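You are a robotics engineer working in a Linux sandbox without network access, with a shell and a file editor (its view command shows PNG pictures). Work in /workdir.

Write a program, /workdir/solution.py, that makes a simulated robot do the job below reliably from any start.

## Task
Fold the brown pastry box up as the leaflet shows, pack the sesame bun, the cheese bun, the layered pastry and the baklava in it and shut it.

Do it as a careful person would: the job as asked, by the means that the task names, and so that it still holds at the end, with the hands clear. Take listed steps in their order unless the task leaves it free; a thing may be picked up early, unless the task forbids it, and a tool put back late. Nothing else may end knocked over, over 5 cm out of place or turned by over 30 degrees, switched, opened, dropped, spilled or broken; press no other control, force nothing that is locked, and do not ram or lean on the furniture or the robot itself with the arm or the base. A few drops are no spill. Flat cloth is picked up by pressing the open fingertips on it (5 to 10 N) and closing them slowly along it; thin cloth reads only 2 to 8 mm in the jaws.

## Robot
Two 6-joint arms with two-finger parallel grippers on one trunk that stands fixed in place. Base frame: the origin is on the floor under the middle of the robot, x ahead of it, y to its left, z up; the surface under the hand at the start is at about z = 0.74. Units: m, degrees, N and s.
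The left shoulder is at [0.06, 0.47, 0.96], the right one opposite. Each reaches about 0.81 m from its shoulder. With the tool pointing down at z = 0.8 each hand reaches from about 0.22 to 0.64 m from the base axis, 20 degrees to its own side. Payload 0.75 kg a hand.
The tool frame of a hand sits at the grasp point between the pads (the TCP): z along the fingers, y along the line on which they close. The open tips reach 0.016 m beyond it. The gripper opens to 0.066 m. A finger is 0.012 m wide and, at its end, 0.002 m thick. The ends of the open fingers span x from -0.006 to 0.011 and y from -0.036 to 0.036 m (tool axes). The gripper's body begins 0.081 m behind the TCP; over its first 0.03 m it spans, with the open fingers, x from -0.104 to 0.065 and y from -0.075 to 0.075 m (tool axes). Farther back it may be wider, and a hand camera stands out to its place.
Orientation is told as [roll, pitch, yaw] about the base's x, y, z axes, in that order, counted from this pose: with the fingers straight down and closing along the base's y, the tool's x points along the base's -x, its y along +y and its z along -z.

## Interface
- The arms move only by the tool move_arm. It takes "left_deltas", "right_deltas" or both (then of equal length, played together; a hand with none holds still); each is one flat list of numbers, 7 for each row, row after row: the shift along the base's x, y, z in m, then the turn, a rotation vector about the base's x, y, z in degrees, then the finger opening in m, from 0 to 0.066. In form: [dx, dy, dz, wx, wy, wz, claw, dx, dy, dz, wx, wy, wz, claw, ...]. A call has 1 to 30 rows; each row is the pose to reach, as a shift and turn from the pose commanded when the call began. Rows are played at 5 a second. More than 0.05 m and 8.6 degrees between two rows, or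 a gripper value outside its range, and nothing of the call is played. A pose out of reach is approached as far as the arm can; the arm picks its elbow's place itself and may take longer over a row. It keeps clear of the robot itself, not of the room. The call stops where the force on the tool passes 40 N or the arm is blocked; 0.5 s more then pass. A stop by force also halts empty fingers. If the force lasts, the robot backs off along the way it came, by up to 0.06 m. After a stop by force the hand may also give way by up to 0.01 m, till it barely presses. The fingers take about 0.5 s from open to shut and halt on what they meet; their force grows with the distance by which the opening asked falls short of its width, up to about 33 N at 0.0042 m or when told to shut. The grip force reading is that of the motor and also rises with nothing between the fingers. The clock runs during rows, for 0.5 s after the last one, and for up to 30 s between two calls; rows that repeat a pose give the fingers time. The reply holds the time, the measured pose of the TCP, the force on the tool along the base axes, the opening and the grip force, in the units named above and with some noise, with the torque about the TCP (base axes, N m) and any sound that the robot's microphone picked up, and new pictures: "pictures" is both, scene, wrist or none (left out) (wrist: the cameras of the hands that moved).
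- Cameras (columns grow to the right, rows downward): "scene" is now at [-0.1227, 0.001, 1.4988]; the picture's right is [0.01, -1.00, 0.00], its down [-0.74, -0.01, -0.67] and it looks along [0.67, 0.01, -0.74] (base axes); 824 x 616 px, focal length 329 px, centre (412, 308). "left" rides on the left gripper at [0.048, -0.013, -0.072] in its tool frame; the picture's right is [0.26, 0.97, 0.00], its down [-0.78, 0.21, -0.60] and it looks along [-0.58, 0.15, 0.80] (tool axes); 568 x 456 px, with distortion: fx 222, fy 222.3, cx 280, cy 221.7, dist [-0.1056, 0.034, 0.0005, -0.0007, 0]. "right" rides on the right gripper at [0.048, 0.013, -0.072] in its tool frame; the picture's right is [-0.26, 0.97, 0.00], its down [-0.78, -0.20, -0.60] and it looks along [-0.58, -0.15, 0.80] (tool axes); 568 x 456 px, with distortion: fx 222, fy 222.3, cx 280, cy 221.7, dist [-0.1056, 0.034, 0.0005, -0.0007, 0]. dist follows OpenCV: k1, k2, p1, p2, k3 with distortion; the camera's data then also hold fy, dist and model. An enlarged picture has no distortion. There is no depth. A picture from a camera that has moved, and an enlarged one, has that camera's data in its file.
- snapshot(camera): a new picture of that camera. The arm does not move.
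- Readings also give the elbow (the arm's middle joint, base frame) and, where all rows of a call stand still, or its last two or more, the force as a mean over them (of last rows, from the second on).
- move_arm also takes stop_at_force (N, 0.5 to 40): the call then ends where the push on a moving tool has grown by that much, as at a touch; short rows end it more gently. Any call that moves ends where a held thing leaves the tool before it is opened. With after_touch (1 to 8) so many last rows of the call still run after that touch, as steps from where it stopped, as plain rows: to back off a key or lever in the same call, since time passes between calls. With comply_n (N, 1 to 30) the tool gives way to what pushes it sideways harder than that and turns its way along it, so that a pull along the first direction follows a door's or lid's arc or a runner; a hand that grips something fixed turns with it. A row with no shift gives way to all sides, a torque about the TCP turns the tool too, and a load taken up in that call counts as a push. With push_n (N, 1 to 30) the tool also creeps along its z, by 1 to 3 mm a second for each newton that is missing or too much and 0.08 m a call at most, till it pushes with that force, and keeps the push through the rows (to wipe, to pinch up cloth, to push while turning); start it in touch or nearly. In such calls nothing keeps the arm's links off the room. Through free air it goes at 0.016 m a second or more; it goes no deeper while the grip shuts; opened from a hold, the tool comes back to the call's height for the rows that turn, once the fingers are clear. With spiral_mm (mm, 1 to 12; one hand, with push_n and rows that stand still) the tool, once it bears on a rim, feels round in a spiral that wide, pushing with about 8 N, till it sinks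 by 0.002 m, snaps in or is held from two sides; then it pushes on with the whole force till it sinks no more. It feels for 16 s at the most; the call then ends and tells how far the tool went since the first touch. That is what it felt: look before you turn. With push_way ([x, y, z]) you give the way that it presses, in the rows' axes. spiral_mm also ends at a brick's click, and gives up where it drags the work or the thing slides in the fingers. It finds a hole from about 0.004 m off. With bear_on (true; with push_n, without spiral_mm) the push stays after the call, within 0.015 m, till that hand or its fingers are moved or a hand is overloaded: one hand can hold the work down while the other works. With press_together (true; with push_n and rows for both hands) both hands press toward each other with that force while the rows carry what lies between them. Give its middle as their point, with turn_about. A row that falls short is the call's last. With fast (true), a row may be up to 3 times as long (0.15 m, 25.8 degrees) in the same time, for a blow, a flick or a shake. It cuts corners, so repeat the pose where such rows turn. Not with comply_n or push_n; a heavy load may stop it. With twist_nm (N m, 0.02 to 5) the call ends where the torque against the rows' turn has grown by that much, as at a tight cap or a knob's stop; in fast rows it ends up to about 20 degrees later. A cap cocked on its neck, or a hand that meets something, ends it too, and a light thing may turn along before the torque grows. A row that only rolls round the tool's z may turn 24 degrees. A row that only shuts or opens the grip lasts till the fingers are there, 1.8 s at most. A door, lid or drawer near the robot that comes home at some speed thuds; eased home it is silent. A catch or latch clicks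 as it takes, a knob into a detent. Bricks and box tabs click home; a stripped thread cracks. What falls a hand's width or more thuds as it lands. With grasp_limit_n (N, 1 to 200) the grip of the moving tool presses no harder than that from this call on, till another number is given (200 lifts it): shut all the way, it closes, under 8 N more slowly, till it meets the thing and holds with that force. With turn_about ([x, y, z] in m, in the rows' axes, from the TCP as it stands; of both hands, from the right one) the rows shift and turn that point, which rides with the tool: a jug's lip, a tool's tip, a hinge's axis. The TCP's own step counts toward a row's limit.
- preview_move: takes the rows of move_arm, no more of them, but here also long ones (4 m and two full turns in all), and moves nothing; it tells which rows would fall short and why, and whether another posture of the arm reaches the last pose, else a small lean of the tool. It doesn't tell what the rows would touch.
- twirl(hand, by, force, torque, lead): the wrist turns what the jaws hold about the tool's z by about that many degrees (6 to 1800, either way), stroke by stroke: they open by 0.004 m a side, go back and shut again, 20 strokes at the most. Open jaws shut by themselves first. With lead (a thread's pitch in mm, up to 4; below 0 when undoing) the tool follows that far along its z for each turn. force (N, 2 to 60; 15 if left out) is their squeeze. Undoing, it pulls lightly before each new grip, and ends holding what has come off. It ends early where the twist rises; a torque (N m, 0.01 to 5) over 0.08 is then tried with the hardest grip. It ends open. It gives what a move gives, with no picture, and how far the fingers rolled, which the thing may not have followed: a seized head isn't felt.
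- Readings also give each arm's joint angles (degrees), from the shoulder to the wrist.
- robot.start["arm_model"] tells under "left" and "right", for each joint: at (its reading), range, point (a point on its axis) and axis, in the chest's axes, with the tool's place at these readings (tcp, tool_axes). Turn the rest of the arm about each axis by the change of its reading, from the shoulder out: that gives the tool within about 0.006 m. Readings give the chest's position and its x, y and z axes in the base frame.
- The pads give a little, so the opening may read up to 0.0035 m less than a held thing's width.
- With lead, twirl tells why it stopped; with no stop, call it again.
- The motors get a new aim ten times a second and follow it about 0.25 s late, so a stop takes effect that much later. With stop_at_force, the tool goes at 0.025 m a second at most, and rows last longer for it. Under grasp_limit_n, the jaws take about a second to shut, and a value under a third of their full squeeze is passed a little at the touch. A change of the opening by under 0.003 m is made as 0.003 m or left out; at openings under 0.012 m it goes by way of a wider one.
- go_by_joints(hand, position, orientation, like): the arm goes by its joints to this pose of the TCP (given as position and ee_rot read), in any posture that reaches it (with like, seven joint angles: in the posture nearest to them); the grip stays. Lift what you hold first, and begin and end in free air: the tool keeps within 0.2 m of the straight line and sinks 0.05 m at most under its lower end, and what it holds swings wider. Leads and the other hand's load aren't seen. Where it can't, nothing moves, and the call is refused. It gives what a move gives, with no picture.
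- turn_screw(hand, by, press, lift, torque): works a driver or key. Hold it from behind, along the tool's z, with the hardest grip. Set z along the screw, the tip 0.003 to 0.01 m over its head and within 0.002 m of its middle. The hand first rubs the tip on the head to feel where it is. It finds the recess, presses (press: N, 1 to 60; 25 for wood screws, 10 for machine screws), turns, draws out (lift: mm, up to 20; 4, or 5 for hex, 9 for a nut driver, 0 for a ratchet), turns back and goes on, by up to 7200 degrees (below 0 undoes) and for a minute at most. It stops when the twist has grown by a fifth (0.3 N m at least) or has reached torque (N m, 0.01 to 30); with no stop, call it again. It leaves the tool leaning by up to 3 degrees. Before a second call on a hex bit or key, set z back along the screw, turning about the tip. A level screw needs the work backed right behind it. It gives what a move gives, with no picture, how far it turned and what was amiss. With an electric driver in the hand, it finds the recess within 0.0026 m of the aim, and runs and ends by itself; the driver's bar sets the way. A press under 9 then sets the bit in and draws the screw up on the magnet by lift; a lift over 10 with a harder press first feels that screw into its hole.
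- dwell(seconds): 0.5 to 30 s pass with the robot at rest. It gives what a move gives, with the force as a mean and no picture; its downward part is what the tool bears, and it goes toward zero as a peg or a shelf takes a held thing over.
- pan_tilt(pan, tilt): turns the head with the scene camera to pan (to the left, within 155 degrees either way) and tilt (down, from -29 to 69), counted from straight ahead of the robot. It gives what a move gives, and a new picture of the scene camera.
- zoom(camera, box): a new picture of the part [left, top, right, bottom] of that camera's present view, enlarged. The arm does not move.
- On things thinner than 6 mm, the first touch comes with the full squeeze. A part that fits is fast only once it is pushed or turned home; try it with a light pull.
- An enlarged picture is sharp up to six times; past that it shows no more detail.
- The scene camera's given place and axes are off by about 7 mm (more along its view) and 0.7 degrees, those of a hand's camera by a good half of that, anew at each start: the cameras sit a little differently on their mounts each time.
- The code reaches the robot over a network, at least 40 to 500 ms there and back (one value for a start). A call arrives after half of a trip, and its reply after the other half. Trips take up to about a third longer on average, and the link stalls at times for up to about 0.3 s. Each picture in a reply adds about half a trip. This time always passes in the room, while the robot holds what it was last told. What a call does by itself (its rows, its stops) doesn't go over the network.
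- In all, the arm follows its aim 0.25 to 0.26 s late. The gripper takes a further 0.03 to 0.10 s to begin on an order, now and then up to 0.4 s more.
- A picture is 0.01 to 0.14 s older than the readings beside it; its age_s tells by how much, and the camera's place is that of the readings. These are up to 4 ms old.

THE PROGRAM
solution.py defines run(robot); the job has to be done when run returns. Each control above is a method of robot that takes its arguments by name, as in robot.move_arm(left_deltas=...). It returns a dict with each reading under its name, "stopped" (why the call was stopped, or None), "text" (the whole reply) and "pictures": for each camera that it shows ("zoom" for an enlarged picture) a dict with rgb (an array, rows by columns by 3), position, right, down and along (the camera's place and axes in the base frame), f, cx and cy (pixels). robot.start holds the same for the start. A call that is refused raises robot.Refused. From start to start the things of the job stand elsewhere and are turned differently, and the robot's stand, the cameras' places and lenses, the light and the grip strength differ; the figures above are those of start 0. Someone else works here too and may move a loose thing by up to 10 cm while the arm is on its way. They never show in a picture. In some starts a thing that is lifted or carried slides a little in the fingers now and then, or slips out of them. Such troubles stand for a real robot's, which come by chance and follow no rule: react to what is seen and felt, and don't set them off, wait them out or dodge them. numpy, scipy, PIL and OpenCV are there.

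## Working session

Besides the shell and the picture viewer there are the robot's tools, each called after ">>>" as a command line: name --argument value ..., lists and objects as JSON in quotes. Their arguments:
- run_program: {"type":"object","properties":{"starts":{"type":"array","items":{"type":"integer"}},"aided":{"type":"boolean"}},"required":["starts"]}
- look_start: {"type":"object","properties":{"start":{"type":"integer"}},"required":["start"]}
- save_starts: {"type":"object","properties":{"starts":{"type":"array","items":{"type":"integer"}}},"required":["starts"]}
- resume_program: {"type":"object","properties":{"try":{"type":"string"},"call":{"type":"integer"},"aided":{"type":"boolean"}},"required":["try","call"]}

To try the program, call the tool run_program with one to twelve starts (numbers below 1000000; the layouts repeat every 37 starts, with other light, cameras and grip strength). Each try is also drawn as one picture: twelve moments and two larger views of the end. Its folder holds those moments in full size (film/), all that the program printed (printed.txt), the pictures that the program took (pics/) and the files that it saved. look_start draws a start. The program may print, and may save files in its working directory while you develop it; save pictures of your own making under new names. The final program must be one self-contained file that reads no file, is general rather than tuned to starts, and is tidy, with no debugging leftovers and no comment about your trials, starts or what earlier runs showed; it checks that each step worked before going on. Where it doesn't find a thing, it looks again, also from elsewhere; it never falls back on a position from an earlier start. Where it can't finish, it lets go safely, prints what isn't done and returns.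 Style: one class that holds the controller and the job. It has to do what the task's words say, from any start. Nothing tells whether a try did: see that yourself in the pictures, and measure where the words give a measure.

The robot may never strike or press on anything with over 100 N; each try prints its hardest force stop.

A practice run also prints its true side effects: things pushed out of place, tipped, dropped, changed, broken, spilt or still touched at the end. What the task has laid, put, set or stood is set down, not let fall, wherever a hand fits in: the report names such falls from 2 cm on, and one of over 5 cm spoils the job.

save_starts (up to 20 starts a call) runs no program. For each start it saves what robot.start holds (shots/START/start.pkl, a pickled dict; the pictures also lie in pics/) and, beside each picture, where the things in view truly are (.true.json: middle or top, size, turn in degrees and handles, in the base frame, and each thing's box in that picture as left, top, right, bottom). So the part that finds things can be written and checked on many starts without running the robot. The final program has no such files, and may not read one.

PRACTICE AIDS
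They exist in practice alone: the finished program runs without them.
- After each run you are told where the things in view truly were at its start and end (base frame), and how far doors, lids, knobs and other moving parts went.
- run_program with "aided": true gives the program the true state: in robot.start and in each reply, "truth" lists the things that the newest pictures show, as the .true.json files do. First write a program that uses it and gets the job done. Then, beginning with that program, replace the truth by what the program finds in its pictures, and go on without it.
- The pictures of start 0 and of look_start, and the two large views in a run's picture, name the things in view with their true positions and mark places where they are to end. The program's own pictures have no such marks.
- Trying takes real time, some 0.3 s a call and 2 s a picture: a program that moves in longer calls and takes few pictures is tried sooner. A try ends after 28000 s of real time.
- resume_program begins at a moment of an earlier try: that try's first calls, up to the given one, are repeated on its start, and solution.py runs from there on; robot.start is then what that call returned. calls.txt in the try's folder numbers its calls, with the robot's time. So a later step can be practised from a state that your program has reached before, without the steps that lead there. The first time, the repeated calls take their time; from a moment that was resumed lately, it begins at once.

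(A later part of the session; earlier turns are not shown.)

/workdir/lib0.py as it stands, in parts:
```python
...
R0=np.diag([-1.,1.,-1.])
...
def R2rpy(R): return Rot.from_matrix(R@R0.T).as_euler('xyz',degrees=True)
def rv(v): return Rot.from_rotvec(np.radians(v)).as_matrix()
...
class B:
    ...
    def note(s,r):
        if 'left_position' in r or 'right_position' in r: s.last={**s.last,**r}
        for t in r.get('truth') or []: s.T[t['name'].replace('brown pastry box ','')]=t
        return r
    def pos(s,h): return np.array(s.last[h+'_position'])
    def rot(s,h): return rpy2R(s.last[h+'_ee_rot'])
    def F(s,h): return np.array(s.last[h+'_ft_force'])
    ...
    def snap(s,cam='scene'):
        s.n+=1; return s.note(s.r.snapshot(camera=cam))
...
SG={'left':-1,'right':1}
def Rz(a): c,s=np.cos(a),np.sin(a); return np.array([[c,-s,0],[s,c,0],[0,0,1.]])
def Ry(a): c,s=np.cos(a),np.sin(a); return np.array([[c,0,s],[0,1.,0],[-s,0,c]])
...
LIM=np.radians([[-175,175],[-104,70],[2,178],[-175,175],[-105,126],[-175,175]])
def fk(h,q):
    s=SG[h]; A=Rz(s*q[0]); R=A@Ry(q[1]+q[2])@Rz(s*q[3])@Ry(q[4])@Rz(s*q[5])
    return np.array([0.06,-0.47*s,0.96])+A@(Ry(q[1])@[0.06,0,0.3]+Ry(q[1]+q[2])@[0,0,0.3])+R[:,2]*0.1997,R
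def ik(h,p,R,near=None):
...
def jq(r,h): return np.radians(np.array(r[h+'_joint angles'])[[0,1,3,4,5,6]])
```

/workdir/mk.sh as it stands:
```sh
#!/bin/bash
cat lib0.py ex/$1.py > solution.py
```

View /workdir/m.png

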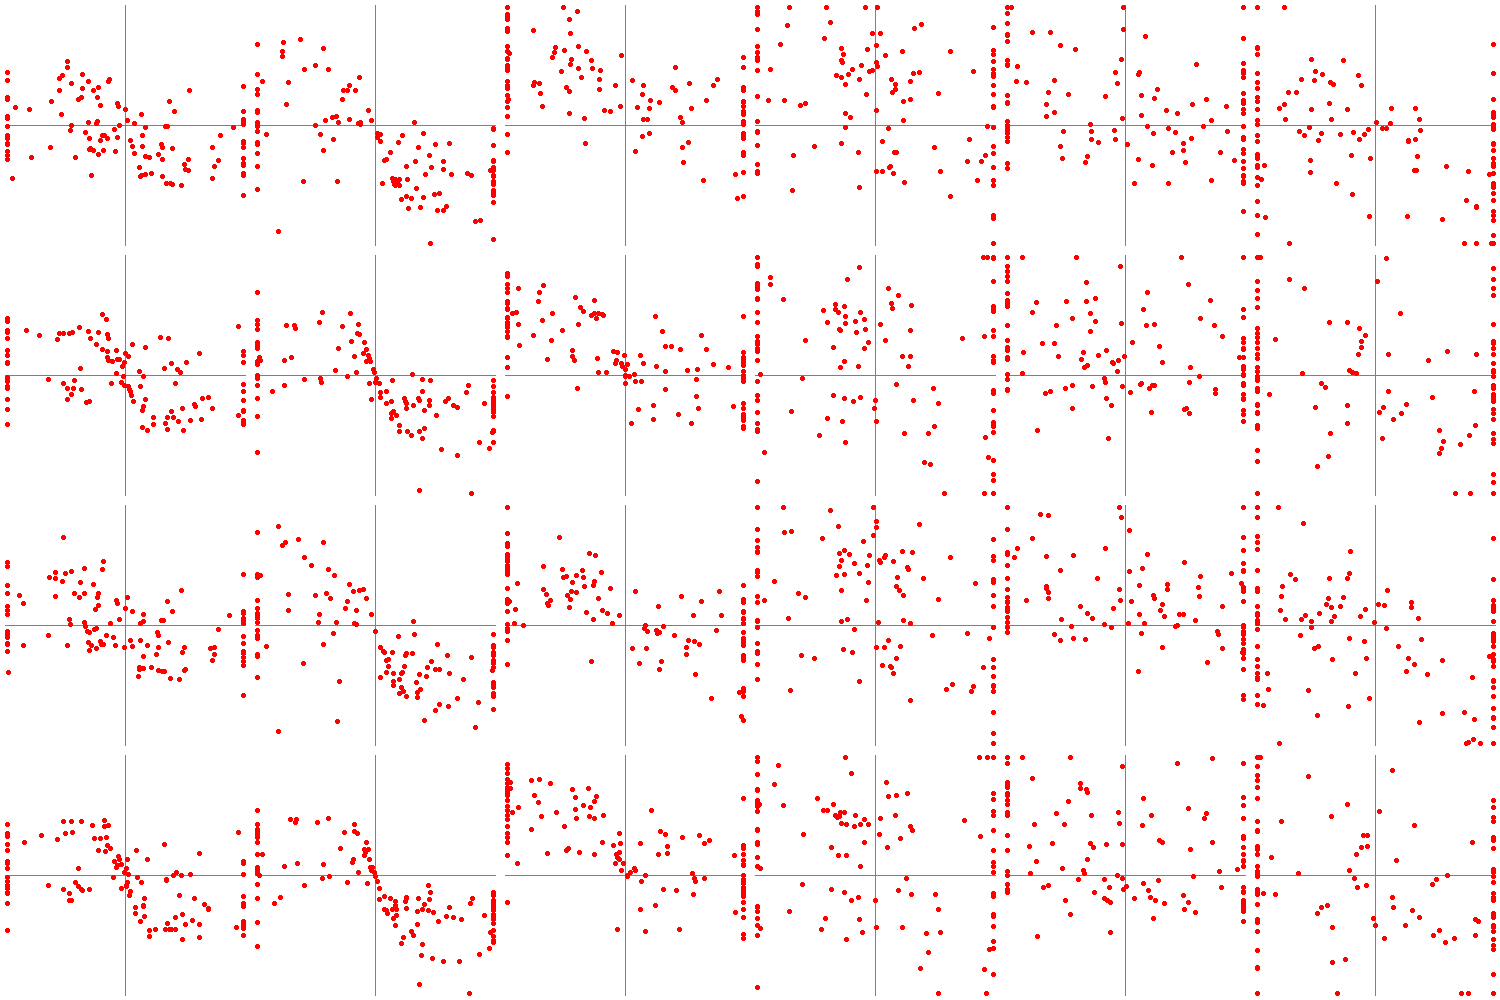

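```bash
cd /workdir; cat runs/006_start0/printed.txt | head; python3 - <<'E'
from lib0 import *
import pickle
L=pickle.load(open('runs/006_start0/log.pkl','rb'))
for i,l in enumerate(L):
  if i<24 or i>105:
    s=''
    for h in SG:
        qc=ik(h,l[h][0],l[h][1],l[h][4]); d=np.degrees(qc-L[max(i-1,0)][h][4])
        s+=' | '+' '.join('%5.1f'%x for x in (l[h][2]-l[h][0])*1000)+' r '+' '.join('%4.1f'%x for x in Rot.from_matrix(l[h][3]@l[h][1].T).as_rotvec(degrees=True))+' q '+' '.join('%5.2f%s'%(x,'+' if y>1.5 else '-' if y<-1.5 else ' ') for x,y in zip(np.degrees(l[h][4]-qc),d))
    print(i,s)
E
```

```text
0  |   0.0   0.0   0.0 r  0.0  0.0  0.0 q -0.00   0.05  -0.09   0.03  -0.01   0.01  |   0.0   0.0   0.0 r  0.0  0.0  0.0 q  0.05   0.07  -0.08  -0.02   0.05  -0.04 
1  |  -2.7  -0.9   7.5 r -1.1  0.2 -0.7 q -0.03- -1.90+  0.62+  0.91- -0.21- -1.51- |  -4.1   0.5   0.8 r  0.2  0.5  0.1 q  0.18- -0.40+  0.79-  0.50- -0.00+ -0.06-
2  |  -0.6   1.4   7.1 r -1.5  0.1 -0.3 q -0.58+ -2.00+  0.74   0.82- -0.58  -1.58+ |   1.1   0.0   1.3 r  0.7 -0.2 -0.4 q -0.27  -0.15  -0.11   0.44  -0.18   0.03-
3  |  -1.1   2.1   3.2 r -0.5  0.6 -0.5 q -0.38+ -0.99   0.52   0.53+ -0.14  -1.38+ |  -3.1  -1.7   0.3 r  0.1  0.5 -0.1 q -0.08- -0.48   0.99-  0.32  -0.17- -0.09-
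4  |  -4.9   2.3   3.0 r -0.4 -0.2 -0.6 q  0.14- -1.29+  1.76- -0.04+ -0.73+ -0.59- |  -2.1   1.3   1.0 r -0.9 -0.1  0.9 q  0.94- -0.05- -0.08+ -0.81+  0.40-  0.52+
5  |  -4.8   2.8   1.3 r -0.0 -0.4  0.4 q -0.00- -1.25   1.90-  0.08  -0.98+  0.34- |  -3.0   0.6   1.2 r -0.7  0.3  0.3 q  0.69- -0.07- -0.10  -0.45   0.73-  0.66 
6  |  -2.5   0.3   5.0 r -0.5 -0.6  0.6 q  0.05  -1.39+  1.16   0.42+ -0.62-  0.28- |  -6.3  -2.0   2.3 r -1.0 -0.2  0.3 q  0.61  -1.12+  1.06- -0.85+  0.18   0.88 
7  |  -2.1   3.4  -2.2 r  0.4  0.1 -0.5 q -0.02+  0.00   0.69+ -0.52- -0.42+ -0.31+ |  -7.0  -0.6   0.4 r  0.7  1.5  0.7 q -0.45- -0.42+  0.42+  1.97+  1.81- -2.33-
8  |  -5.0   1.2   3.6 r  0.6 -0.9 -0.4 q  0.61- -1.37+  1.52- -0.70  -0.67   0.65  |  -5.7  -4.3   0.5 r  0.4  1.3  0.4 q -0.82  -0.60+  0.66-  1.82-  1.38  -2.43+
9  |  -2.5   3.0  -2.8 r  0.8  0.0  0.5 q  0.02   0.12-  0.66  -0.35- -0.33   0.67- |  -1.9   1.6   5.4 r  0.9  0.6  0.7 q -0.35  -0.68  -0.24+  1.99+  1.55- -2.06-
10  |  -4.4   0.6  -3.0 r -0.0  2.4 -0.0 q -0.31-  0.84- -0.78+  1.53   2.16- -1.28- |  -3.1  -5.3   1.6 r  0.4  1.5 -0.6 q -0.83+ -0.55+  0.64-  1.42-  0.54+ -1.13+
11  |  -3.6  -0.3  -2.6 r -0.2  2.4 -0.2 q -0.43   0.92- -0.93+  1.68+  2.25- -1.54- |  -2.7  -1.0  -2.6 r -0.3  1.8 -0.3 q -0.44-  0.81- -0.52+  1.19   1.15- -0.98-
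12  |  -5.3   3.8   2.5 r -0.4  2.3  0.6 q -0.83  -0.30  -0.32-  1.70-  2.55  -1.15  |  -4.7  -2.3   3.4 r  0.0  1.7 -0.7 q -0.44  -0.38  -0.02   1.51-  1.54- -0.81 
13  |  -1.7   4.3   1.1 r -0.5  0.3 -0.0 q -0.55+ -0.71+  1.11-  0.40- -0.25+ -0.70+ |  -3.5  -1.0   2.2 r  0.4  0.6 -0.1 q -0.07- -0.53+  0.63-  0.65+  0.14+ -0.21+
14  |   0.1   2.8  -2.2 r -0.4  0.5 -0.0 q -0.54   0.08   0.30   0.51  -0.25  -0.75+ |  -1.6  -1.6   2.6 r  0.6  0.6 -0.5 q -0.40+ -0.42+  0.39   0.76-  0.21+ -0.28 
15  |  -2.1   3.9   1.1 r -0.5 -0.0  0.4 q -0.38+ -1.10+  1.60-  0.47- -0.86+  0.05  |   1.3  -0.4   2.0 r  0.5  0.5 -1.1 q -0.71+ -0.06  -0.36+  0.88-  0.38-  0.04 
16  |  -4.1  -0.1  -0.9 r -0.3  1.3 -0.1 q -0.18-  0.24-  0.06+  0.81+  1.08- -0.53- |  -1.8   0.9  -3.9 r -0.5  0.4  0.4 q  0.40-  0.54- -0.06+ -0.30+  0.00-  0.07+
17  |  -1.5   2.3   2.8 r -1.0  0.6 -0.1 q -0.89+ -0.59   0.41   1.89-  0.72- -2.29+ |  -2.3   1.0  -3.0 r -0.6  0.2  0.2 q  0.39   0.23   0.17  -0.40- -0.06   0.39+
18  |  -1.7   2.8   1.1 r -0.9  1.0  0.0 q -0.98+ -0.28   0.27   2.24-  0.75- -2.61+ |  -0.0  -1.8  -3.6 r -0.4  0.5 -0.8 q -0.03   0.43- -0.07+ -0.34-  0.03-  0.78 
19  |  -4.5   0.5   3.6 r  0.3 -0.1 -0.9 q  0.57- -0.94-  0.73- -0.34-  0.25+ -0.32+ |  -4.0  -4.6  -2.7 r  0.1  0.7  0.2 q -0.17+ -0.63+  1.63-  0.45- -0.93- -0.32-
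20  |  -4.4   0.0   3.3 r  0.6 -0.7 -0.5 q  0.77- -1.06+  0.89- -0.60+ -0.06+  0.61- |  -3.1  -3.3  -8.8 r -0.3  0.9  0.7 q -0.15+  0.42   0.98+  0.45- -1.06  -0.84+
21  |  -4.0   4.0  -3.0 r  1.0  0.9 -0.2 q  0.08   0.23   0.59  -0.46   0.47  -0.06  |  -1.0  -2.4  -1.2 r  0.1  0.1  0.3 q -0.19  -0.29   0.72+ -0.11- -0.55- -0.17+
22  |  -0.6   2.8   5.2 r  0.5 -0.9  0.2 q  0.22+ -1.09+  0.65+ -1.51+ -0.00-  1.35+ |   0.1  -1.5  -3.8 r -1.8 -0.3 -0.4 q  0.50   0.92- -0.55+ -1.76+  1.37-  1.44+
23  |  -5.2   0.8  -3.4 r  1.3  0.3  0.2 q  0.83-  0.09   0.40+ -1.98+  0.20-  2.32- |  -1.8  -6.0  -8.1 r -2.4  0.4 -0.8 q  0.37   1.03   0.04  -1.49+  1.50+  1.43-
106  |   0.3   1.6   7.3 r -1.1  1.0 -0.0 q -1.17+ -1.77- -0.15+  3.14-  0.36- -4.26+ |  -4.4   1.4  -4.9 r -0.1  0.8  0.6 q  0.32-  0.29-  0.67+  0.24- -0.39  -0.33+
107  |  -4.9   3.4   4.3 r -0.6  1.7 -0.4 q -0.84- -1.61+  0.63-  3.39-  0.11  -4.40+ |  -3.3  -0.7  -2.6 r -0.4  0.7  0.2 q  0.19+  0.29-  0.25+  0.14   0.26- -0.17+
108  |  -4.9   3.0   3.8 r -0.7  1.1  0.2 q -0.47  -1.36+  0.73-  2.06   0.20+ -2.01- |  -1.7  -0.4  -1.8 r -0.2  0.3  0.5 q  0.09+  0.04   0.33  -0.06- -0.18  -0.38+
109  |  -5.6   1.2   2.7 r  1.1 -0.1 -1.1 q  0.75- -0.84+  0.98- -1.01+  0.41+  0.12+ |  -5.2  -0.5   0.7 r -0.8 -0.4  0.8 q  0.66- -0.94+  1.50- -0.96+ -0.59+  0.03+
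110  |  -5.1   1.7   3.0 r  1.1 -0.2 -1.2 q  0.76  -0.82+  1.21- -1.19+  0.20+  0.28  |  -2.8  -1.8  -8.3 r -1.2  0.3  0.4 q  0.36+  0.84   0.42+ -0.72- -0.28-  0.19+
111  |  -5.3   0.5   2.4 r  0.9 -0.6 -0.2 q  0.72  -0.76+  1.18- -0.93+ -0.12+  1.17- |  -2.5  -2.7   0.2 r -1.0  0.0  0.5 q  0.26  -0.28+  0.62- -0.78   0.28+ -0.02+
112  |  -5.1   1.8   2.8 r -0.4  1.5  0.1 q -0.45- -0.33-  0.31+  0.51+  1.49- -0.17- |  -1.8  -0.6  -4.2 r -2.0  0.6 -0.1 q  0.40+  1.38- -0.88+ -0.34-  1.64- -0.02+
113  |  -6.1   1.8  -2.2 r -0.2  2.5  0.2 q -0.44   0.66   0.23   0.85   1.59  -0.05- |  -4.5  -3.1  -4.7 r -2.1  0.2  0.2 q  0.69-  0.68   0.30- -1.04+  1.10   0.69-
114  |   0.5   2.5   6.0 r -0.7  0.9  0.3 q -0.99+ -0.45  -0.44   0.38   1.85- -0.16  |  -1.0   0.9   4.4 r -1.0 -0.5  0.2 q  0.61+  0.01+ -0.66+ -0.77-  1.23-  0.34+
115  |  -3.3   4.9  -0.8 r  0.8  0.0 -0.5 q  0.10+ -0.59+  1.57- -0.65- -0.40+  0.01+ |  -5.5  -1.8  -0.8 r  0.3  1.1 -0.0 q -0.04- -0.42   0.81-  1.06+  0.12+ -0.49-
116  |  -2.5   3.9  -1.3 r  0.5 -0.6 -0.1 q  0.22+ -0.87+  2.14- -0.78  -0.96+  0.89- |  -2.7  -3.7  -0.4 r  0.5  1.2  0.0 q -0.52  -0.48+  0.94-  1.14- -0.02+ -0.92+
117  |  -4.6   1.8  -0.8 r  0.9 -0.5 -0.4 q  0.58- -0.61+  1.75- -0.93+ -0.53-  0.74- |  -2.4   0.8  -0.2 r  0.2  0.8  0.4 q  0.03   0.09  -0.14   0.75+  0.41  -0.74 
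118  |  -3.5   0.1  -8.2 r  2.4  0.1 -1.0 q  0.97-  1.34- -0.45+ -1.55+  0.88   0.43+ |  -4.0  -1.3   0.0 r -0.0  0.1  0.7 q  0.29  -0.64   1.12-  0.02- -0.39+ -0.41+
119  |  -4.1   0.8  -9.3 r  2.1  0.2  0.0 q  0.84-  1.14-  0.31  -1.09-  0.35+  1.07- |  -1.7  -3.5  -0.1 r -0.4 -0.2 -0.2 q  0.06  -0.52+  1.04- -0.42+ -0.29   0.35 
120  |  -1.8   3.7  -0.5 r  1.4 -0.0 -0.6 q  0.30  -0.14+  0.61- -1.04   0.35+ -0.24+ |  -4.7  -0.9  -1.5 r  0.0  0.1  0.2 q  0.24  -0.68+  1.44-  0.12- -0.62   0.07 
```

```bash
cd /workdir; cat > an2.py <<'E'
from lib0 import *
import pickle
from scipy.optimize import least_squares
for run in ['006_start0','006_start7']:
  L=pickle.load(open(f'runs/{run}/log.pkl','rb'))
  for h in SG:
    qr=np.array([ik(h,l[h][2],l[h][3],l[h][4]) for l in L])
    def model(x):
        out=[]
        for i in range(1,len(L)):
            a,b=L[i-1][h],L[i][h]; q=qr[i-1].copy(); v=Rot.from_matrix(b[1]@a[1].T).as_rotvec(degrees=True)
            for t in (np.linspace(0.4,1,5) if i%3==1 else [1]):
                qc=ik(h,a[0]*(1-t)+b[0]*t+x[:3]/1000,rv(v*t)@a[1]@rv(x[3:6]),qr[i])
                if qc is None: continue
                d=np.radians(x[6:12]); qc=qc+np.radians([0,x[12],x[13],0,x[14],0])
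                q=np.clip(q,qc-d,qc+d)
            out.append(q)
        return np.array(out)
    f=lambda x: np.degrees(model(x)-qr[1:]).ravel()
    r=least_squares(f,np.r_[np.zeros(6),np.ones(6)*0.5,0,0,0],loss='soft_l1',f_scale=0.2,diff_step=None,max_nfev=15)
    e=r.fun.reshape(-1,6); Q=model(r.x)
    pe=np.array([fk(h,a)[0]-fk(h,b)[0] for a,b in zip(Q,qr[1:])])*1000
    print(run,h,np.round(r.x,2),'\n   rms',e.std(0),'med',np.median(abs(e),0),'pos',pe.std(0), 'big moves',pe[0::3].std(0))
E
time python3 an2.py
```

```text
006_start0 left [-0.5   0.15  9.12  1.22 -0.63 -0.1   0.26  0.57  0.4   0.14  0.16  0.38  1.12  0.36 -0.14] 
   rms [0.1011 0.1754 0.1673 0.1738 0.1701 0.1906] med [0.0589 0.0983 0.1101 0.1227 0.1191 0.1095] pos [0.627  0.6398 1.024 ] big moves [0.6308 0.6326 1.0494]
006_start0 right [-0.16  0.61  8.49 -0.91 -0.88 -0.06  0.21  0.53  0.48  0.16 -2.4   0.26  1.    0.47  2.28] 
   rms [0.104  0.1783 0.1822 0.2222 0.2203 0.2556] med [0.0722 0.0953 0.1054 0.1301 0.1768 0.1214] pos [0.7721 0.5768 1.1083] big moves [0.7738 0.4735 1.012 ]
006_start7 left [-0.13 -1.03 10.11  1.13 -0.73 -0.03  0.25  0.62  0.44  0.14  0.19  0.34  1.13  0.3  -0.11] 
   rms [0.1037 0.1784 0.1811 0.169  0.1855 0.192 ] med [0.0717 0.0999 0.1274 0.1074 0.1237 0.1257] pos [0.6698 0.6418 1.0529] big moves [0.6628 0.6638 1.0674]
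006_start7 right [-0.61 -0.06  8.94 -1.01 -0.8  -0.05  0.29  0.57  0.55  0.13 -7.8   0.32  1.07  0.46  7.61] 
   rms [0.1017 0.1741 0.1604 0.2141 0.2271 0.2597] med [0.0617 0.1048 0.1049 0.1124 0.1538 0.1367] pos [0.7444 0.6105 0.9628] big moves [0.6548 0.5876 0.914 ]
real	0m14.408s
user	0m18.539s
sys	0m0.052s
```

```bash
cd /workdir
cat > cam.py <<'E'
import numpy as np, json, cv2
def load(fn):
    c=json.load(open(fn.replace('.png','.json'))); c['rgb']=cv2.imread(fn)[:,:,::-1].copy(); return c
def proj(c,P):
    d=np.asarray(P,float)-c['position']; z=d@c['along']; x=d@c['right']/z; y=d@c['down']/z
    if c.get('dist'):
        k1,k2,p1,p2,k3=c['dist']; r=x*x+y*y; m=1+k1*r+k2*r*r
        x,y=x*m+2*p1*x*y+p2*(r+2*x*x),y*m+p1*(r+2*y*y)+2*p2*x*y
    return np.stack([c['cx']+c['f']*x,c['cy']+c.get('fy',c['f'])*y],-1)
E
cat runs/002_start0/pics/007_zoom.json; python3 - <<'E'
from cam import *
c=load('runs/002_start0/pics/007_zoom.png')
s=3000
u,v=np.meshgrid(np.arange(1860),np.arange(1000))
X=0.399+(500-v)/s; Y=0.134+(1170-u)/s
p=proj(c,np.stack([X,Y,X*0+0.743],-1)).astype(np.float32)
im=cv2.remap(c['rgb'],p[...,0]-.5,p[...,1]-.5,cv2.INTER_CUBIC)
cv2.imwrite('m.png',im[:,:,::-1])
E
```

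```text
{"position": [-0.1227, 0.001, 1.4988], "right": [0.012, -0.9999, 0.0], "down": [-0.743, -0.0089, -0.6692], "along": [0.6692, 0.008, -0.743], "f": 1179.9, "cx": 705.8, "cy": 148.6, "age_s": 0.043}
```

View /workdir/m.png

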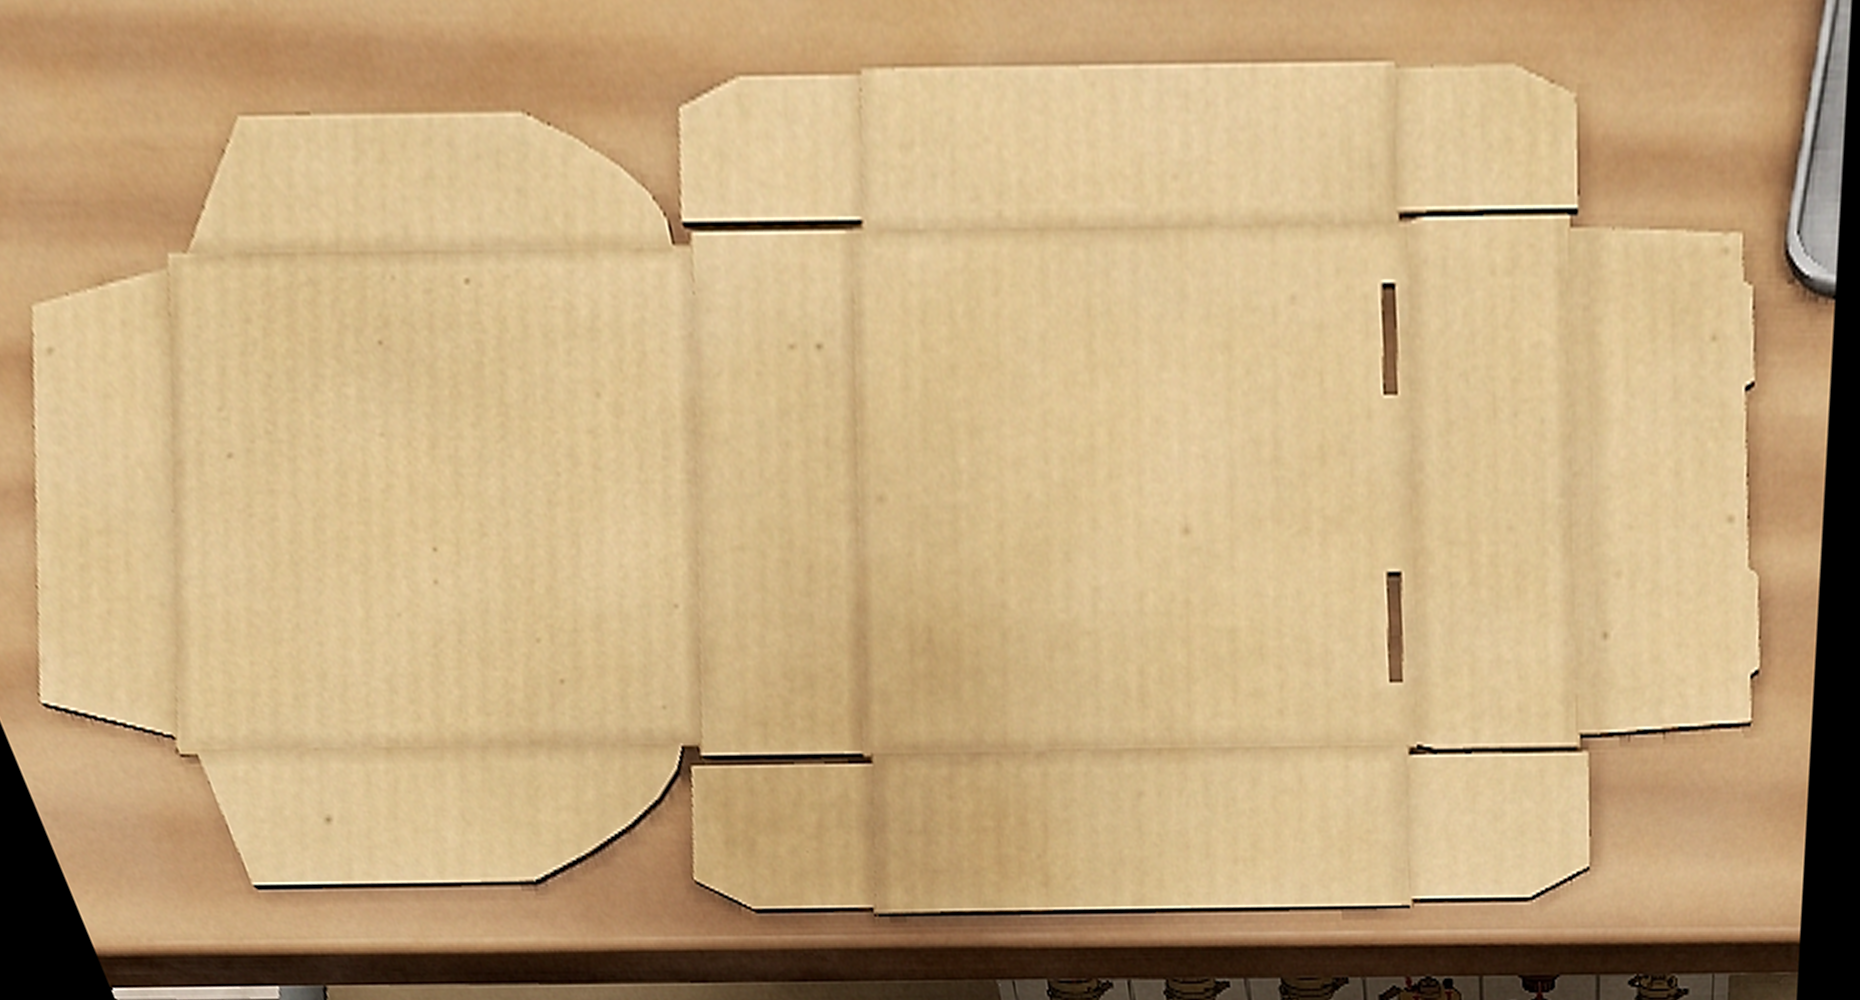

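```bash
cd /workdir
cat >> lib0.py <<'E'
def jac(h,q,tip=np.zeros(3)):
    s=SG[h]; A=Rz(s*q[0]); S=np.array([0.06,-0.47*s,0.96]); E=S+A@Ry(q[1])@[0.06,0,0.3]; Fm=A@Ry(q[1]+q[2]); W=E+Fm[:,2]*0.3
    G=Fm@Rz(s*q[3]); R=G@Ry(q[4])@Rz(s*q[5]); P=W+R[:,2]*0.1997+R@tip
    ax=[np.array([0,0,s*1.]),A[:,1],A[:,1],s*Fm[:,2],G[:,1],s*R[:,2]]; pt=[S,S,E,W,W,W]
    return np.array([np.r_[np.cross(a,P-o),a] for a,o in zip(ax,pt)]).T
def grav(h,q):
    """gravity moment arms per joint for unit masses at elbow, wrist, hand"""
    s=SG[h]; J=jac(h,q,np.array([-0.01,0,-0.12]))
    re=(Ry(q[1])@[0.06,0,0.3])[0]; rf=0.3*np.sin(q[1]+q[2])
    return np.array([[0,re,0,0,0,0],[0,re+rf,rf,0,0,0],-J[2]])
E
cat > an2.py <<'E'
from lib0 import *
import pickle
from scipy.optimize import least_squares
for run in ['006_start0','006_start7']:
  L=pickle.load(open(f'runs/{run}/log.pkl','rb'))
  for h in SG:
    qr=np.array([ik(h,l[h][2],l[h][3],l[h][4]) for l in L]); G=np.array([grav(h,q) for q in qr])
    def sag(x,g): return np.radians([0,x[12]*g[0,1]+x[13]*g[2,1],x[14]*g[2,2],x[15]*g[2,3],x[16]*g[2,4],x[17]*g[2,5]])
    def model(x,full=False):
        out=[];QC=[]
        for i in range(1,len(L)):
            a,b=L[i-1][h],L[i][h]; q=qr[i-1].copy(); v=Rot.from_matrix(b[1]@a[1].T).as_rotvec(degrees=True)
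            for t in (np.linspace(0.4,1,5) if i%3==1 else [1]):
                qc=ik(h,a[0]*(1-t)+b[0]*t+x[:3]/1000,rv(v*t)@a[1]@rv(x[3:6]),qr[i])
                if qc is None: continue
                d=np.radians(abs(x[6:12])); qc=qc+sag(x,G[i])
                q=np.clip(q,qc-d,qc+d)
            out.append(q);QC.append(qc)
        return (np.array(out),np.array(QC)) if full else np.array(out)
    f=lambda x: np.degrees(model(x)-qr[1:]).ravel()
    r=least_squares(f,np.r_[0,0,9,0,0,0,.26,.57,.45,.14,.16,.35,0,2,1,0,0,0],loss='soft_l1',f_scale=0.2,max_nfev=15)
    e=r.fun.reshape(-1,6); Q,QC=model(r.x,True)
    pe=np.array([fk(h,a)[0]-fk(h,b)[0] for a,b in zip(Q,qr[1:])])*1000
    print(run,h,np.round(r.x,2),'\n   rms',e.std(0),'pos',pe.std(0),'R0cmd',R2rpy(L[0][h][1]@rv(r.x[3:6])))
    tau=np.array([jac(h,q).T@np.r_[l[h][5],l[h][6]] for q,l in zip(qr[1:],L[1:])]); dq=qr[1:]-QC
    print('   K',[ (round(np.polyfit(dq[:,j],tau[:,j],1)[0],1),round(np.corrcoef(dq[:,j],tau[:,j])[0,1],2)) for j in range(6)])
E
time python3 an2.py | sed 's/np.float64//g'
```

```text
006_start0 left [-0.19  0.08  8.52  1.23 -0.67 -0.09  0.26  0.62  0.39  0.12  0.15  0.4  -0.02  2.52  1.57  5.39  3.82 -2.94] 
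   rms [0.0976 0.1343 0.1663 0.1392 0.1611 0.1837] pos [0.5233 0.5757 0.6646] R0cmd [-0.1261 -0.0727 -0.2143]
   K [((36.3), (0.51)), ((8.2), (0.21)), ((128.9), (0.87)), ((-5.6), (-0.13)), ((-72.4), (-0.39)), ((6.2), (0.83))]
006_start0 right [ 0.13  0.77  7.79 -0.9  -0.89 -0.04  0.21  0.57  0.47  0.17  0.1   0.26  1.35  1.73  2.02  6.33  4.74  6.65] 
   rms [0.1036 0.136  0.1755 0.1962 0.181  0.2526] pos [0.6218 0.565  0.7631] R0cmd [0.0027 0.0077 0.2483]
   K [((19.1), (0.25)), ((4.0), (0.09)), ((126.7), (0.89)), ((-7.5), (-0.22)), ((-48.1), (-0.24)), ((3.3), (0.54))]
006_start7 left [ 0.28 -1.18  9.65  1.14 -0.78 -0.03  0.25  0.65  0.44  0.13  0.17  0.36 -0.68  2.8   1.47  5.09  4.04 -5.5 ] 
   rms [0.1012 0.1585 0.1818 0.1371 0.1752 0.1873] pos [0.6225 0.5795 0.8272] R0cmd [-0.1363 -0.0773 -0.2802]
   K [((34.9), (0.46)), ((7.8), (0.23)), ((115.1), (0.86)), ((1.9), (0.04)), ((-77.3), (-0.45)), ((6.4), (0.82))]
006_start7 right [-0.28  0.19  7.9  -1.   -0.81 -0.02  0.28  0.62  0.54  0.14  0.12  0.33  0.82  1.98  1.93  5.57  5.36 -6.59] 
   rms [0.1011 0.1319 0.1642 0.1993 0.1701 0.2501] pos [0.6741 0.6059 0.7454] R0cmd [ 0.0009 -0.0122  0.2312]
   K [((21.2), (0.33)), ((2.8), (0.06)), ((129.1), (0.93)), ((-11.4), (-0.3)), ((-93.9), (-0.45)), ((4.4), (0.66))]
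real	0m19.432s
user	0m23.535s
sys	0m0.068s
```

```bash
cd /workdir; cat >> lib0.py <<'E'
DEAD=np.radians([0.25,0.6,0.46,0.14,0.14,0.33]); SAG=np.radians([0,2.5,1.75,5.5,4.5,0]); KJ=np.array([60.,265,227,80,100,10])
def sag(h,q): return SAG*-jac(h,q,np.array([-0.01,0,-0.12]))[2]
def rvec(A,B_): return Rot.from_matrix(A@B_.T).as_rotvec(degrees=True)
TIP=0.015
class C(B):
    """friction-compensated motion; waypoints (p,R,g,F): p is the place of the point `pt` (tool frame) ; F the force to exert"""
    def __init__(s,robot,state=None):
        B.__init__(s,robot)
        s.cp={};s.cR={};s.dir={};s.f={};s.pt={};s.off={}
        for h in SG:
            q=s.q(h); s.cp[h],s.cR[h]=fk(h,q-sag(h,q)); s.dir[h]=np.zeros(6); s.f[h]=np.zeros(3); s.pt[h]=np.zeros(3); s.off[h]=np.zeros(3)
            if robot.start['t']==0: s.cR[h]=R0.copy()
        if state:
            for k,v in state.items(): setattr(s,k,{h:np.array(x) for h,x in v.items()})
    def state(s): print('STATE',s.n,{k:{h:np.round(getattr(s,k)[h],5).tolist() for h in SG} for k in ('cp','cR','dir','f','pt','off','p','R','g')})
    def q(s,h): return ik(h,s.pos(h),s.rot(h),jq(s.last,h))
    def point(s,h,pt):
        pt=np.array(pt,float); s.p[h]=s.p[h]+s.R[h]@(pt-s.pt[h]); s.pt[h]=pt
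    def at(s,h): return s.pos(h)+s.rot(h)@s.pt[h]+s.off[h]
    def go(s,step=0.03,ang=6,hold=0,**kw):
        W={h:kw.pop(h) for h in ('left','right') if h in kw}
        for h in W:
            if isinstance(W[h],tuple): W[h]=[W[h]]
        K=max(len(w) for w in W.values()); rows={h:[] for h in W}
        cur={h:(s.p[h],s.R[h],s.g[h],s.f[h]) for h in W}
        for k in range(K):
            nxt={};n=1
            for h in W:
                w=W[h][min(k,len(W[h])-1)]; w=tuple(w)+(None,)*(4-len(w))
                nxt[h]=tuple(c if x is None else np.array(x,float) for c,x in zip(cur[h],w))
                n=max(n,int(np.ceil(np.linalg.norm(nxt[h][0]-cur[h][0])/step-1e-9)),int(np.ceil(np.linalg.norm(rvec(nxt[h][1],cur[h][1]))/ang-1e-9)))
            for h in W:
                a,b=cur[h],nxt[h]; v=rvec(b[1],a[1])
                for i in range(1,n+1):
                    t=i/n; rows[h].append((a[0]*(1-t)+b[0]*t,rv(v*t)@a[1],a[2]*(1-t)+b[2]*t,a[3]*(1-t)+b[3]*t))
            cur=nxt
        cmd={}
        for h in W:
            rows[h]+=[rows[h][-1]]*hold
            q0=ik(h,s.p[h]-s.off[h]-s.R[h]@s.pt[h],s.R[h],jq(s.last,h)); cmd[h]=[]
            for p,R,g,f in rows[h]:
                q=ik(h,p-s.off[h]-R@s.pt[h],R,q0)
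                assert q is not None and (q>LIM[:,0]).all() and (q<LIM[:,1]).all(),(h,p,R,q)
                s.dir[h]=np.clip(s.dir[h]+(q-q0)/np.radians(0.25),-1,1); q0=q
                cmd[h].append((*fk(h,q-sag(h,q)+DEAD*s.dir[h]+jac(h,q,s.pt[h])[:3].T@f/KJ),g))
            s.p[h],s.R[h],s.g[h],s.f[h]=rows[h][-1]
        prev={h:(s.cp[h],s.cR[h],cmd[h][0][2]) for h in W}; out={h:[] for h in W}
        for i in range(len(cmd[h])):
            n=max(int(np.ceil(max(np.linalg.norm(cmd[h][i][0]-prev[h][0])/0.048,np.linalg.norm(rvec(cmd[h][i][1],prev[h][1]))/8.3,1e-6))) for h in W)
            for h in W:
                a,b=prev[h],cmd[h][i]; v=rvec(b[1],a[1])
                out[h]+=[(a[0]+(b[0]-a[0])*k/n,rv(v*k/n)@a[1],b[2]) for k in range(1,n+1)]; prev[h]=b
        N=len(out[h]); pics=kw.pop('pictures',None)
        for i in range(0,N,30):
            a={h+'_deltas':[float(x) for p,R,g in out[h][i:i+30] for x in [*(p-s.cp[h]),*rvec(R,s.cR[h]),min(0.066,max(0,g))]] for h in W}
            if pics and i+30>=N: a['pictures']=pics
            r=s.note(s.r.move_arm(**a,**kw)); s.n+=1
            for h in W: s.cp[h],s.cR[h]=out[h][i:i+30][-1][:2]
            if r['stopped'] or 'short' in r['text']:
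                print('STOPPED',r['stopped'],[l for l in r['text'].split('\n') if 'short' in l])
                for h in W:
                    q=s.q(h); s.cp[h],s.cR[h]=fk(h,q-sag(h,q)); s.p[h],s.R[h]=s.at(h),s.rot(h)
                break
        return r
    def show(s,tag='',hs=('left','right')):
        for h in hs:
            print(f'[{s.n}]',tag,h[0],'p',s.at(h),'err',np.round((s.at(h)-s.p[h])*1000,1),'rerr',np.round(rvec(s.rot(h),s.R[h]),1),'F',s.F(h),'g',s.last[h+'_grip_width'],'q',np.round(np.degrees(jq(s.last,h))).astype(int))
E
cat > ex/a5.py <<'E'
import pickle
def run(robot):
    b=C(robot); rng=np.random.default_rng(2); log=[]; pics=[]
    T=b.T['brown pastry box']; c=np.array(T['centre'])
    def rec(h,tag): log.append((h,tag,b.cp[h].copy(),b.cR[h].copy(),b.pos(h),b.rot(h),jq(b.last,h),np.array(b.last.get(h+'_mean force',b.F(h))),np.array(b.last[h+'_torque'])))
    for h in SG: b.point(h,[0,0,TIP])
    for h,o in (('left','right'),('right','left')):
        b.go(**{o:([0.3,-0.35*SG[o],0.95],R0,0.066)})
        if h=='left': poses=[([0,0.02],[0,0,0],0),([0,0.02],[0,0,0],90),([0,0.02],[0,0,0],-90),([0,0.03],[-30,0,0],90),([-0.03,0.05],[25,0,0],-90),([0.04,0.0],[0,-30,0],0),([0,0.05],[0,20,0],0),([0,-0.05],[-30,-20,0],45)]
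        else: poses=[([-0.03,-0.07],[25,0,0],-90),([-0.03,-0.07],[25,0,0],0),([-0.03,-0.07],[25,0,0],70),([0,-0.03],[38,-15,0],-90),([-0.05,-0.12],[0,0,0],-90),([-0.05,-0.12],[0,0,0],0)]
        for d,t,yaw in poses:
            R=rv(t)@rv([0,0,yaw])@R0; P=c+[*d,0]
            b.go(**{h:(P+[0,0,0.11],R,0.066)},hold=1); r=b.snap(h); b.show('hi',[h]); pics.append((h,'hi',r['pictures'][h],b.pos(h),b.rot(h),jq(b.last,h),dict(b.T)))
            b.go(**{h:(P+[0,0,0.03],R,0.0)},hold=1); b.show('lo',[h])
            b.go(**{h:(P+[0,0,0.0],R,0.0,[0,0,-8])},hold=3,step=0.01); b.show('touch',[h]); rec(h,'touch')
            r=b.snap(h); pics.append((h,'touch',r['pictures'][h],b.pos(h),b.rot(h),jq(b.last,h),dict(b.T)))
            for f in ([0,0,-20],[3,0,-20],[-3,0,-20],[0,3,-20],[0,-3,-20],[0,0,-8]):
                b.go(**{h:(None,None,None,f)},hold=3); rec(h,str(f))
            b.go(**{h:(P+[0,0,0.08],R,0.0,[0,0,0])})
    pickle.dump((log,pics),open('log.pkl','wb'))
E
./mk.sh a5
```

```text
(no output)
```

>>> run_program --starts '[0]' --aided true

```text
start 0: the program ran to its end; ended at 246 s after 173 calls; force stops 0; side effects: none; picture: runs/007_start0/film.png
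truly, at the start (base frame, m): brown pastry box middle [0.399, 0.134, 0.741], turned 0.0 degrees; sesame bun middle [0.601, -0.232, 0.759], turned 80.0 degrees; brown pastry box inside top [0.399, 0.135, 0.743], turned 0.0 degrees; cheese bun middle [0.514, -0.133, 0.759], turned 80.0 degrees; layered pastry middle [0.616, -0.151, 0.757], turned 80.0 degrees; baklava middle [0.499, -0.214, 0.756], turned 80.0 degrees; brown pastry box left side middle [0.286, 0.133, 0.741], turned to 0.0 degrees (shut 90.0, open 0.0); brown pastry box inner wall middle [0.401, -0.044, 0.741], turned to -0.0 degrees (shut 90.0, open 0.0); brown pastry box left front ear middle [0.287, 0.015, 0.741], turned to -0.0 degrees (shut 90.0, open 0.0); brown pastry box wall top middle [0.401, -0.014, 0.741], turned to -0.0 degrees (shut 90.0, open 0.0); brown pastry box front wall middle [0.4, 0.015, 0.741], turned to -0.0 degrees (shut 90.0, open 0.0); brown pastry box left back ear middle [0.286, 0.25, 0.741], turned to 0.0 degrees (shut 90.0, open 0.0); pastry pan middle [0.558, -0.183, 0.744], turned 80.0 degrees; brown pastry box back wall middle [0.399, 0.252, 0.741], turned to -0.0 degrees (shut 90.0, open 0.0); brown pastry box right front ear middle [0.513, 0.017, 0.741], turned to -0.0 degrees (shut 90.0, open 0.0); brown pastry box right side middle [0.513, 0.135, 0.741], turned to 0.0 degrees (shut 90.0, open 0.0)
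truly, at the end (base frame, m): brown pastry box middle [0.416, 0.139, 0.742], turned -1.0 degrees; sesame bun middle [0.603, -0.234, 0.759], turned 80.0 degrees; brown pastry box inside top [0.416, 0.141, 0.743], turned -1.0 degrees; cheese bun middle [0.514, -0.135, 0.759], turned 80.0 degrees; layered pastry middle [0.616, -0.153, 0.757], turned 80.0 degrees; baklava middle [0.5, -0.216, 0.756], turned 80.0 degrees; brown pastry box left front ear middle [0.302, 0.023, 0.742], turned to 0.0 degrees (shut 90.0, open 0.0); brown pastry box front wall middle [0.415, 0.021, 0.741], turned to -0.0 degrees (shut 90.0, open 0.0); brown pastry box wall top middle [0.414, -0.009, 0.742], turned to 0.6 degrees (shut 90.0, open 0.0); brown pastry box inner wall middle [0.414, -0.038, 0.742], turned to 0.0 degrees (shut 90.0, open 0.0); brown pastry box left side middle [0.303, 0.141, 0.742], turned to 0.0 degrees (shut 90.0, open 0.0); brown pastry box right front ear middle [0.528, 0.02, 0.742], turned to 0.0 degrees (shut 90.0, open 0.0); brown pastry box left lid wing middle [0.317, 0.375, 0.742], turned to 0.0 degrees (shut 90.0, open 0.0); brown pastry box right side middle [0.529, 0.138, 0.742], turned to 0.0 degrees (shut 90.0, open 0.0); brown pastry box left back ear middle [0.305, 0.258, 0.742], turned to 0.0 degrees (shut 90.0, open 0.0); brown pastry box lid middle [0.42, 0.371, 0.741], turned to 0.0 degrees (shut 90.0, open 0.0)
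truly, parts that move: brown pastry box left side turns from 90 (shut) to 0 (open) degrees: 0 at the start, 0 to 0 on the way, 0 at the end; brown pastry box inner wall turns from 90 (shut) to 0 (open) degrees: -0 at the start, -0 to -0 on the way, 0 at the end; brown pastry box left front ear turns from 90 (shut) to 0 (open) degrees: -0 at the start, -0 to -0 on the way, 0 at the end; brown pastry box wall top turns from 90 (shut) to 0 (open) degrees: -0 at the start, -0 to 0.6 on the way, 0.6 at the end; brown pastry box front wall turns from 90 (shut) to 0 (open) degrees: -0 at the start, -0.1 to -0 on the way, -0 at the end; brown pastry box left back ear turns from 90 (shut) to 0 (open) degrees: 0 at the start, 0 to 0 on the way, 0 at the end; brown pastry box back wall turns from 90 (shut) to 0 (open) degrees: -0 at the start, -0 to -0 on the way, -0 at the end; brown pastry box right front ear turns from 90 (shut) to 0 (open) degrees: -0 at the start, -0 to -0 on the way, 0 at the end
4]
[92] touch l p [0.3992 0.0829 0.7436] err [ 0.2 -1.1  2.6] rerr [-0.3 -0.3 -0.2] F [-6.9  8.1 18.8] g 0.0 q [ 46  36 111 116   7 -23]
[103] hi r p [0.3681 0.0652 0.8508] err [-0.9  1.2 -0.2] rerr [ 0.1 -0.1  0.4] F [-4.  -5.9  0.9] g 0.066 q [ 55  44  62  18  53 137]
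[104] lo r p [0.3692 0.0661 0.7703] err [ 0.2  2.1 -0.7] rerr [ 0.2 -0.3  0.4] F [1.2 0.8 2. ] g 0.0 q [ 55  52  65  20  44 133]
[105] touch r p [0.3685 0.0664 0.749 ] err [-0.5  2.4  8. ] rerr [ 0.6 -0.3  0.2] F [-6.5 -9.9 20.4] g 0.0 q [ 55  54  65  22  42 131]
[115] hi r p [0.3683 0.0644 0.8472] err [-0.7  0.4 -3.8] rerr [-0.1 -0.2  0.2] F [ 0.4  1.5 -2.4] g 0.0657 q [55 45 62 18 53 47]
[116] lo r p [0.3687 0.0657 0.7716] err [-0.3  1.7  0.6] rerr [ 0.2 -0.3  0.3] F [0.5 1.1 1. ] g 0.0 q [55 52 65 20 44 43]
[117] touch r p [0.3683 0.0666 0.7488] err [-0.7  2.6  7.8] rerr [ 0.7 -0.1  0.3] F [ -5.6 -11.7  20.1] g 0.0 q [55 54 65 22 42 41]
[127] hi r p [0.3675 0.064  0.8475] err [-1.5  0.  -3.5] rerr [-0.4  0.1  0.4] F [-0.2 -0.7 -1.8] g 0.0654 q [ 55  45  62  17  54 -23]
[128] lo r p [0.3684 0.0664 0.7713] err [-0.6  2.4  0.3] rerr [ 0.2 -0.2  0.3] F [ 0.2 -0.1  1.5] g 0.0 q [ 55  52  65  20  44 -27]
[129] touch r p [0.3683 0.0675 0.7518] err [-0.7  3.5 10.8] rerr [ 0.8 -0.2  0.6] F [ -6.4 -10.7  21. ] g 0.0 q [ 55  54  65  22  42 -29]
[139] hi r p [0.3995 0.1055 0.8525] err [0.5 1.5 1.5] rerr [ 0.2 -0.2  0. ] F [-2.6 -6.2  1.3] g 0.0639 q [ 57  45  68  16  27 135]
[140] lo r p [0.3971 0.1033 0.7685] err [-1.9 -0.7 -2.5] rerr [-0.4  0.1  0.2] F [-3.  -4.7  2.4] g 0.0 q [ 57  53  70  24  19 127]
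[141] touch r p [0.4001 0.1089 0.7498] err [1.1 4.9 8.8] rerr [ 1.1 -0.6  0.2] F [-5.1 -7.2 17.4] g 0.0 q [ 57  56  68  29  16 122]
[151] hi r p [0.3488 0.0151 0.8504] err [-0.2  1.1 -0.6] rerr [ 0.1 -0.3  0.1] F [-4.  -7.5 -0.1] g 0.0654 q [ 59  49  49   0  81 149]
[152] lo r p [0.3476 0.0154 0.7713] err [-1.4  1.4  0.3] rerr [ 0.2  0.  -0. ] F [1.  1.  1.1] g 0.0 q [ 59  55  54   0  71 149]
[153] touch r p [0.3467 0.0121 0.7457] err [-2.3 -1.9  4.7] rerr [-0.4  0.1 -0. ] F [-4.4 -6.9 18.3] g 0.0 q [ 59  57  55   0  68 149]
[163] hi r p [0.3473 0.0158 0.8482] err [-1.7  1.8 -2.8] rerr [ 0.1 -0.1  0.5] F [ 0.2  1.4 -2.5] g 0.0654 q [59 50 49  0 81 59]
[164] lo r p [0.348  0.0165 0.7706] err [-1.   2.5 -0.4] rerr [ 0.1 -0.1  0.8] F [0.2 0.3 1.6] g 0.0 q [59 55 53  0 71 58]
[165] touch r p [0.3465 0.0133 0.7456] err [-2.5 -0.7  4.6] rerr [-0.5  0.2  0.8] F [-2.  -3.6 20. ] g 0.0 q [59 58 54  0 69 58]
```

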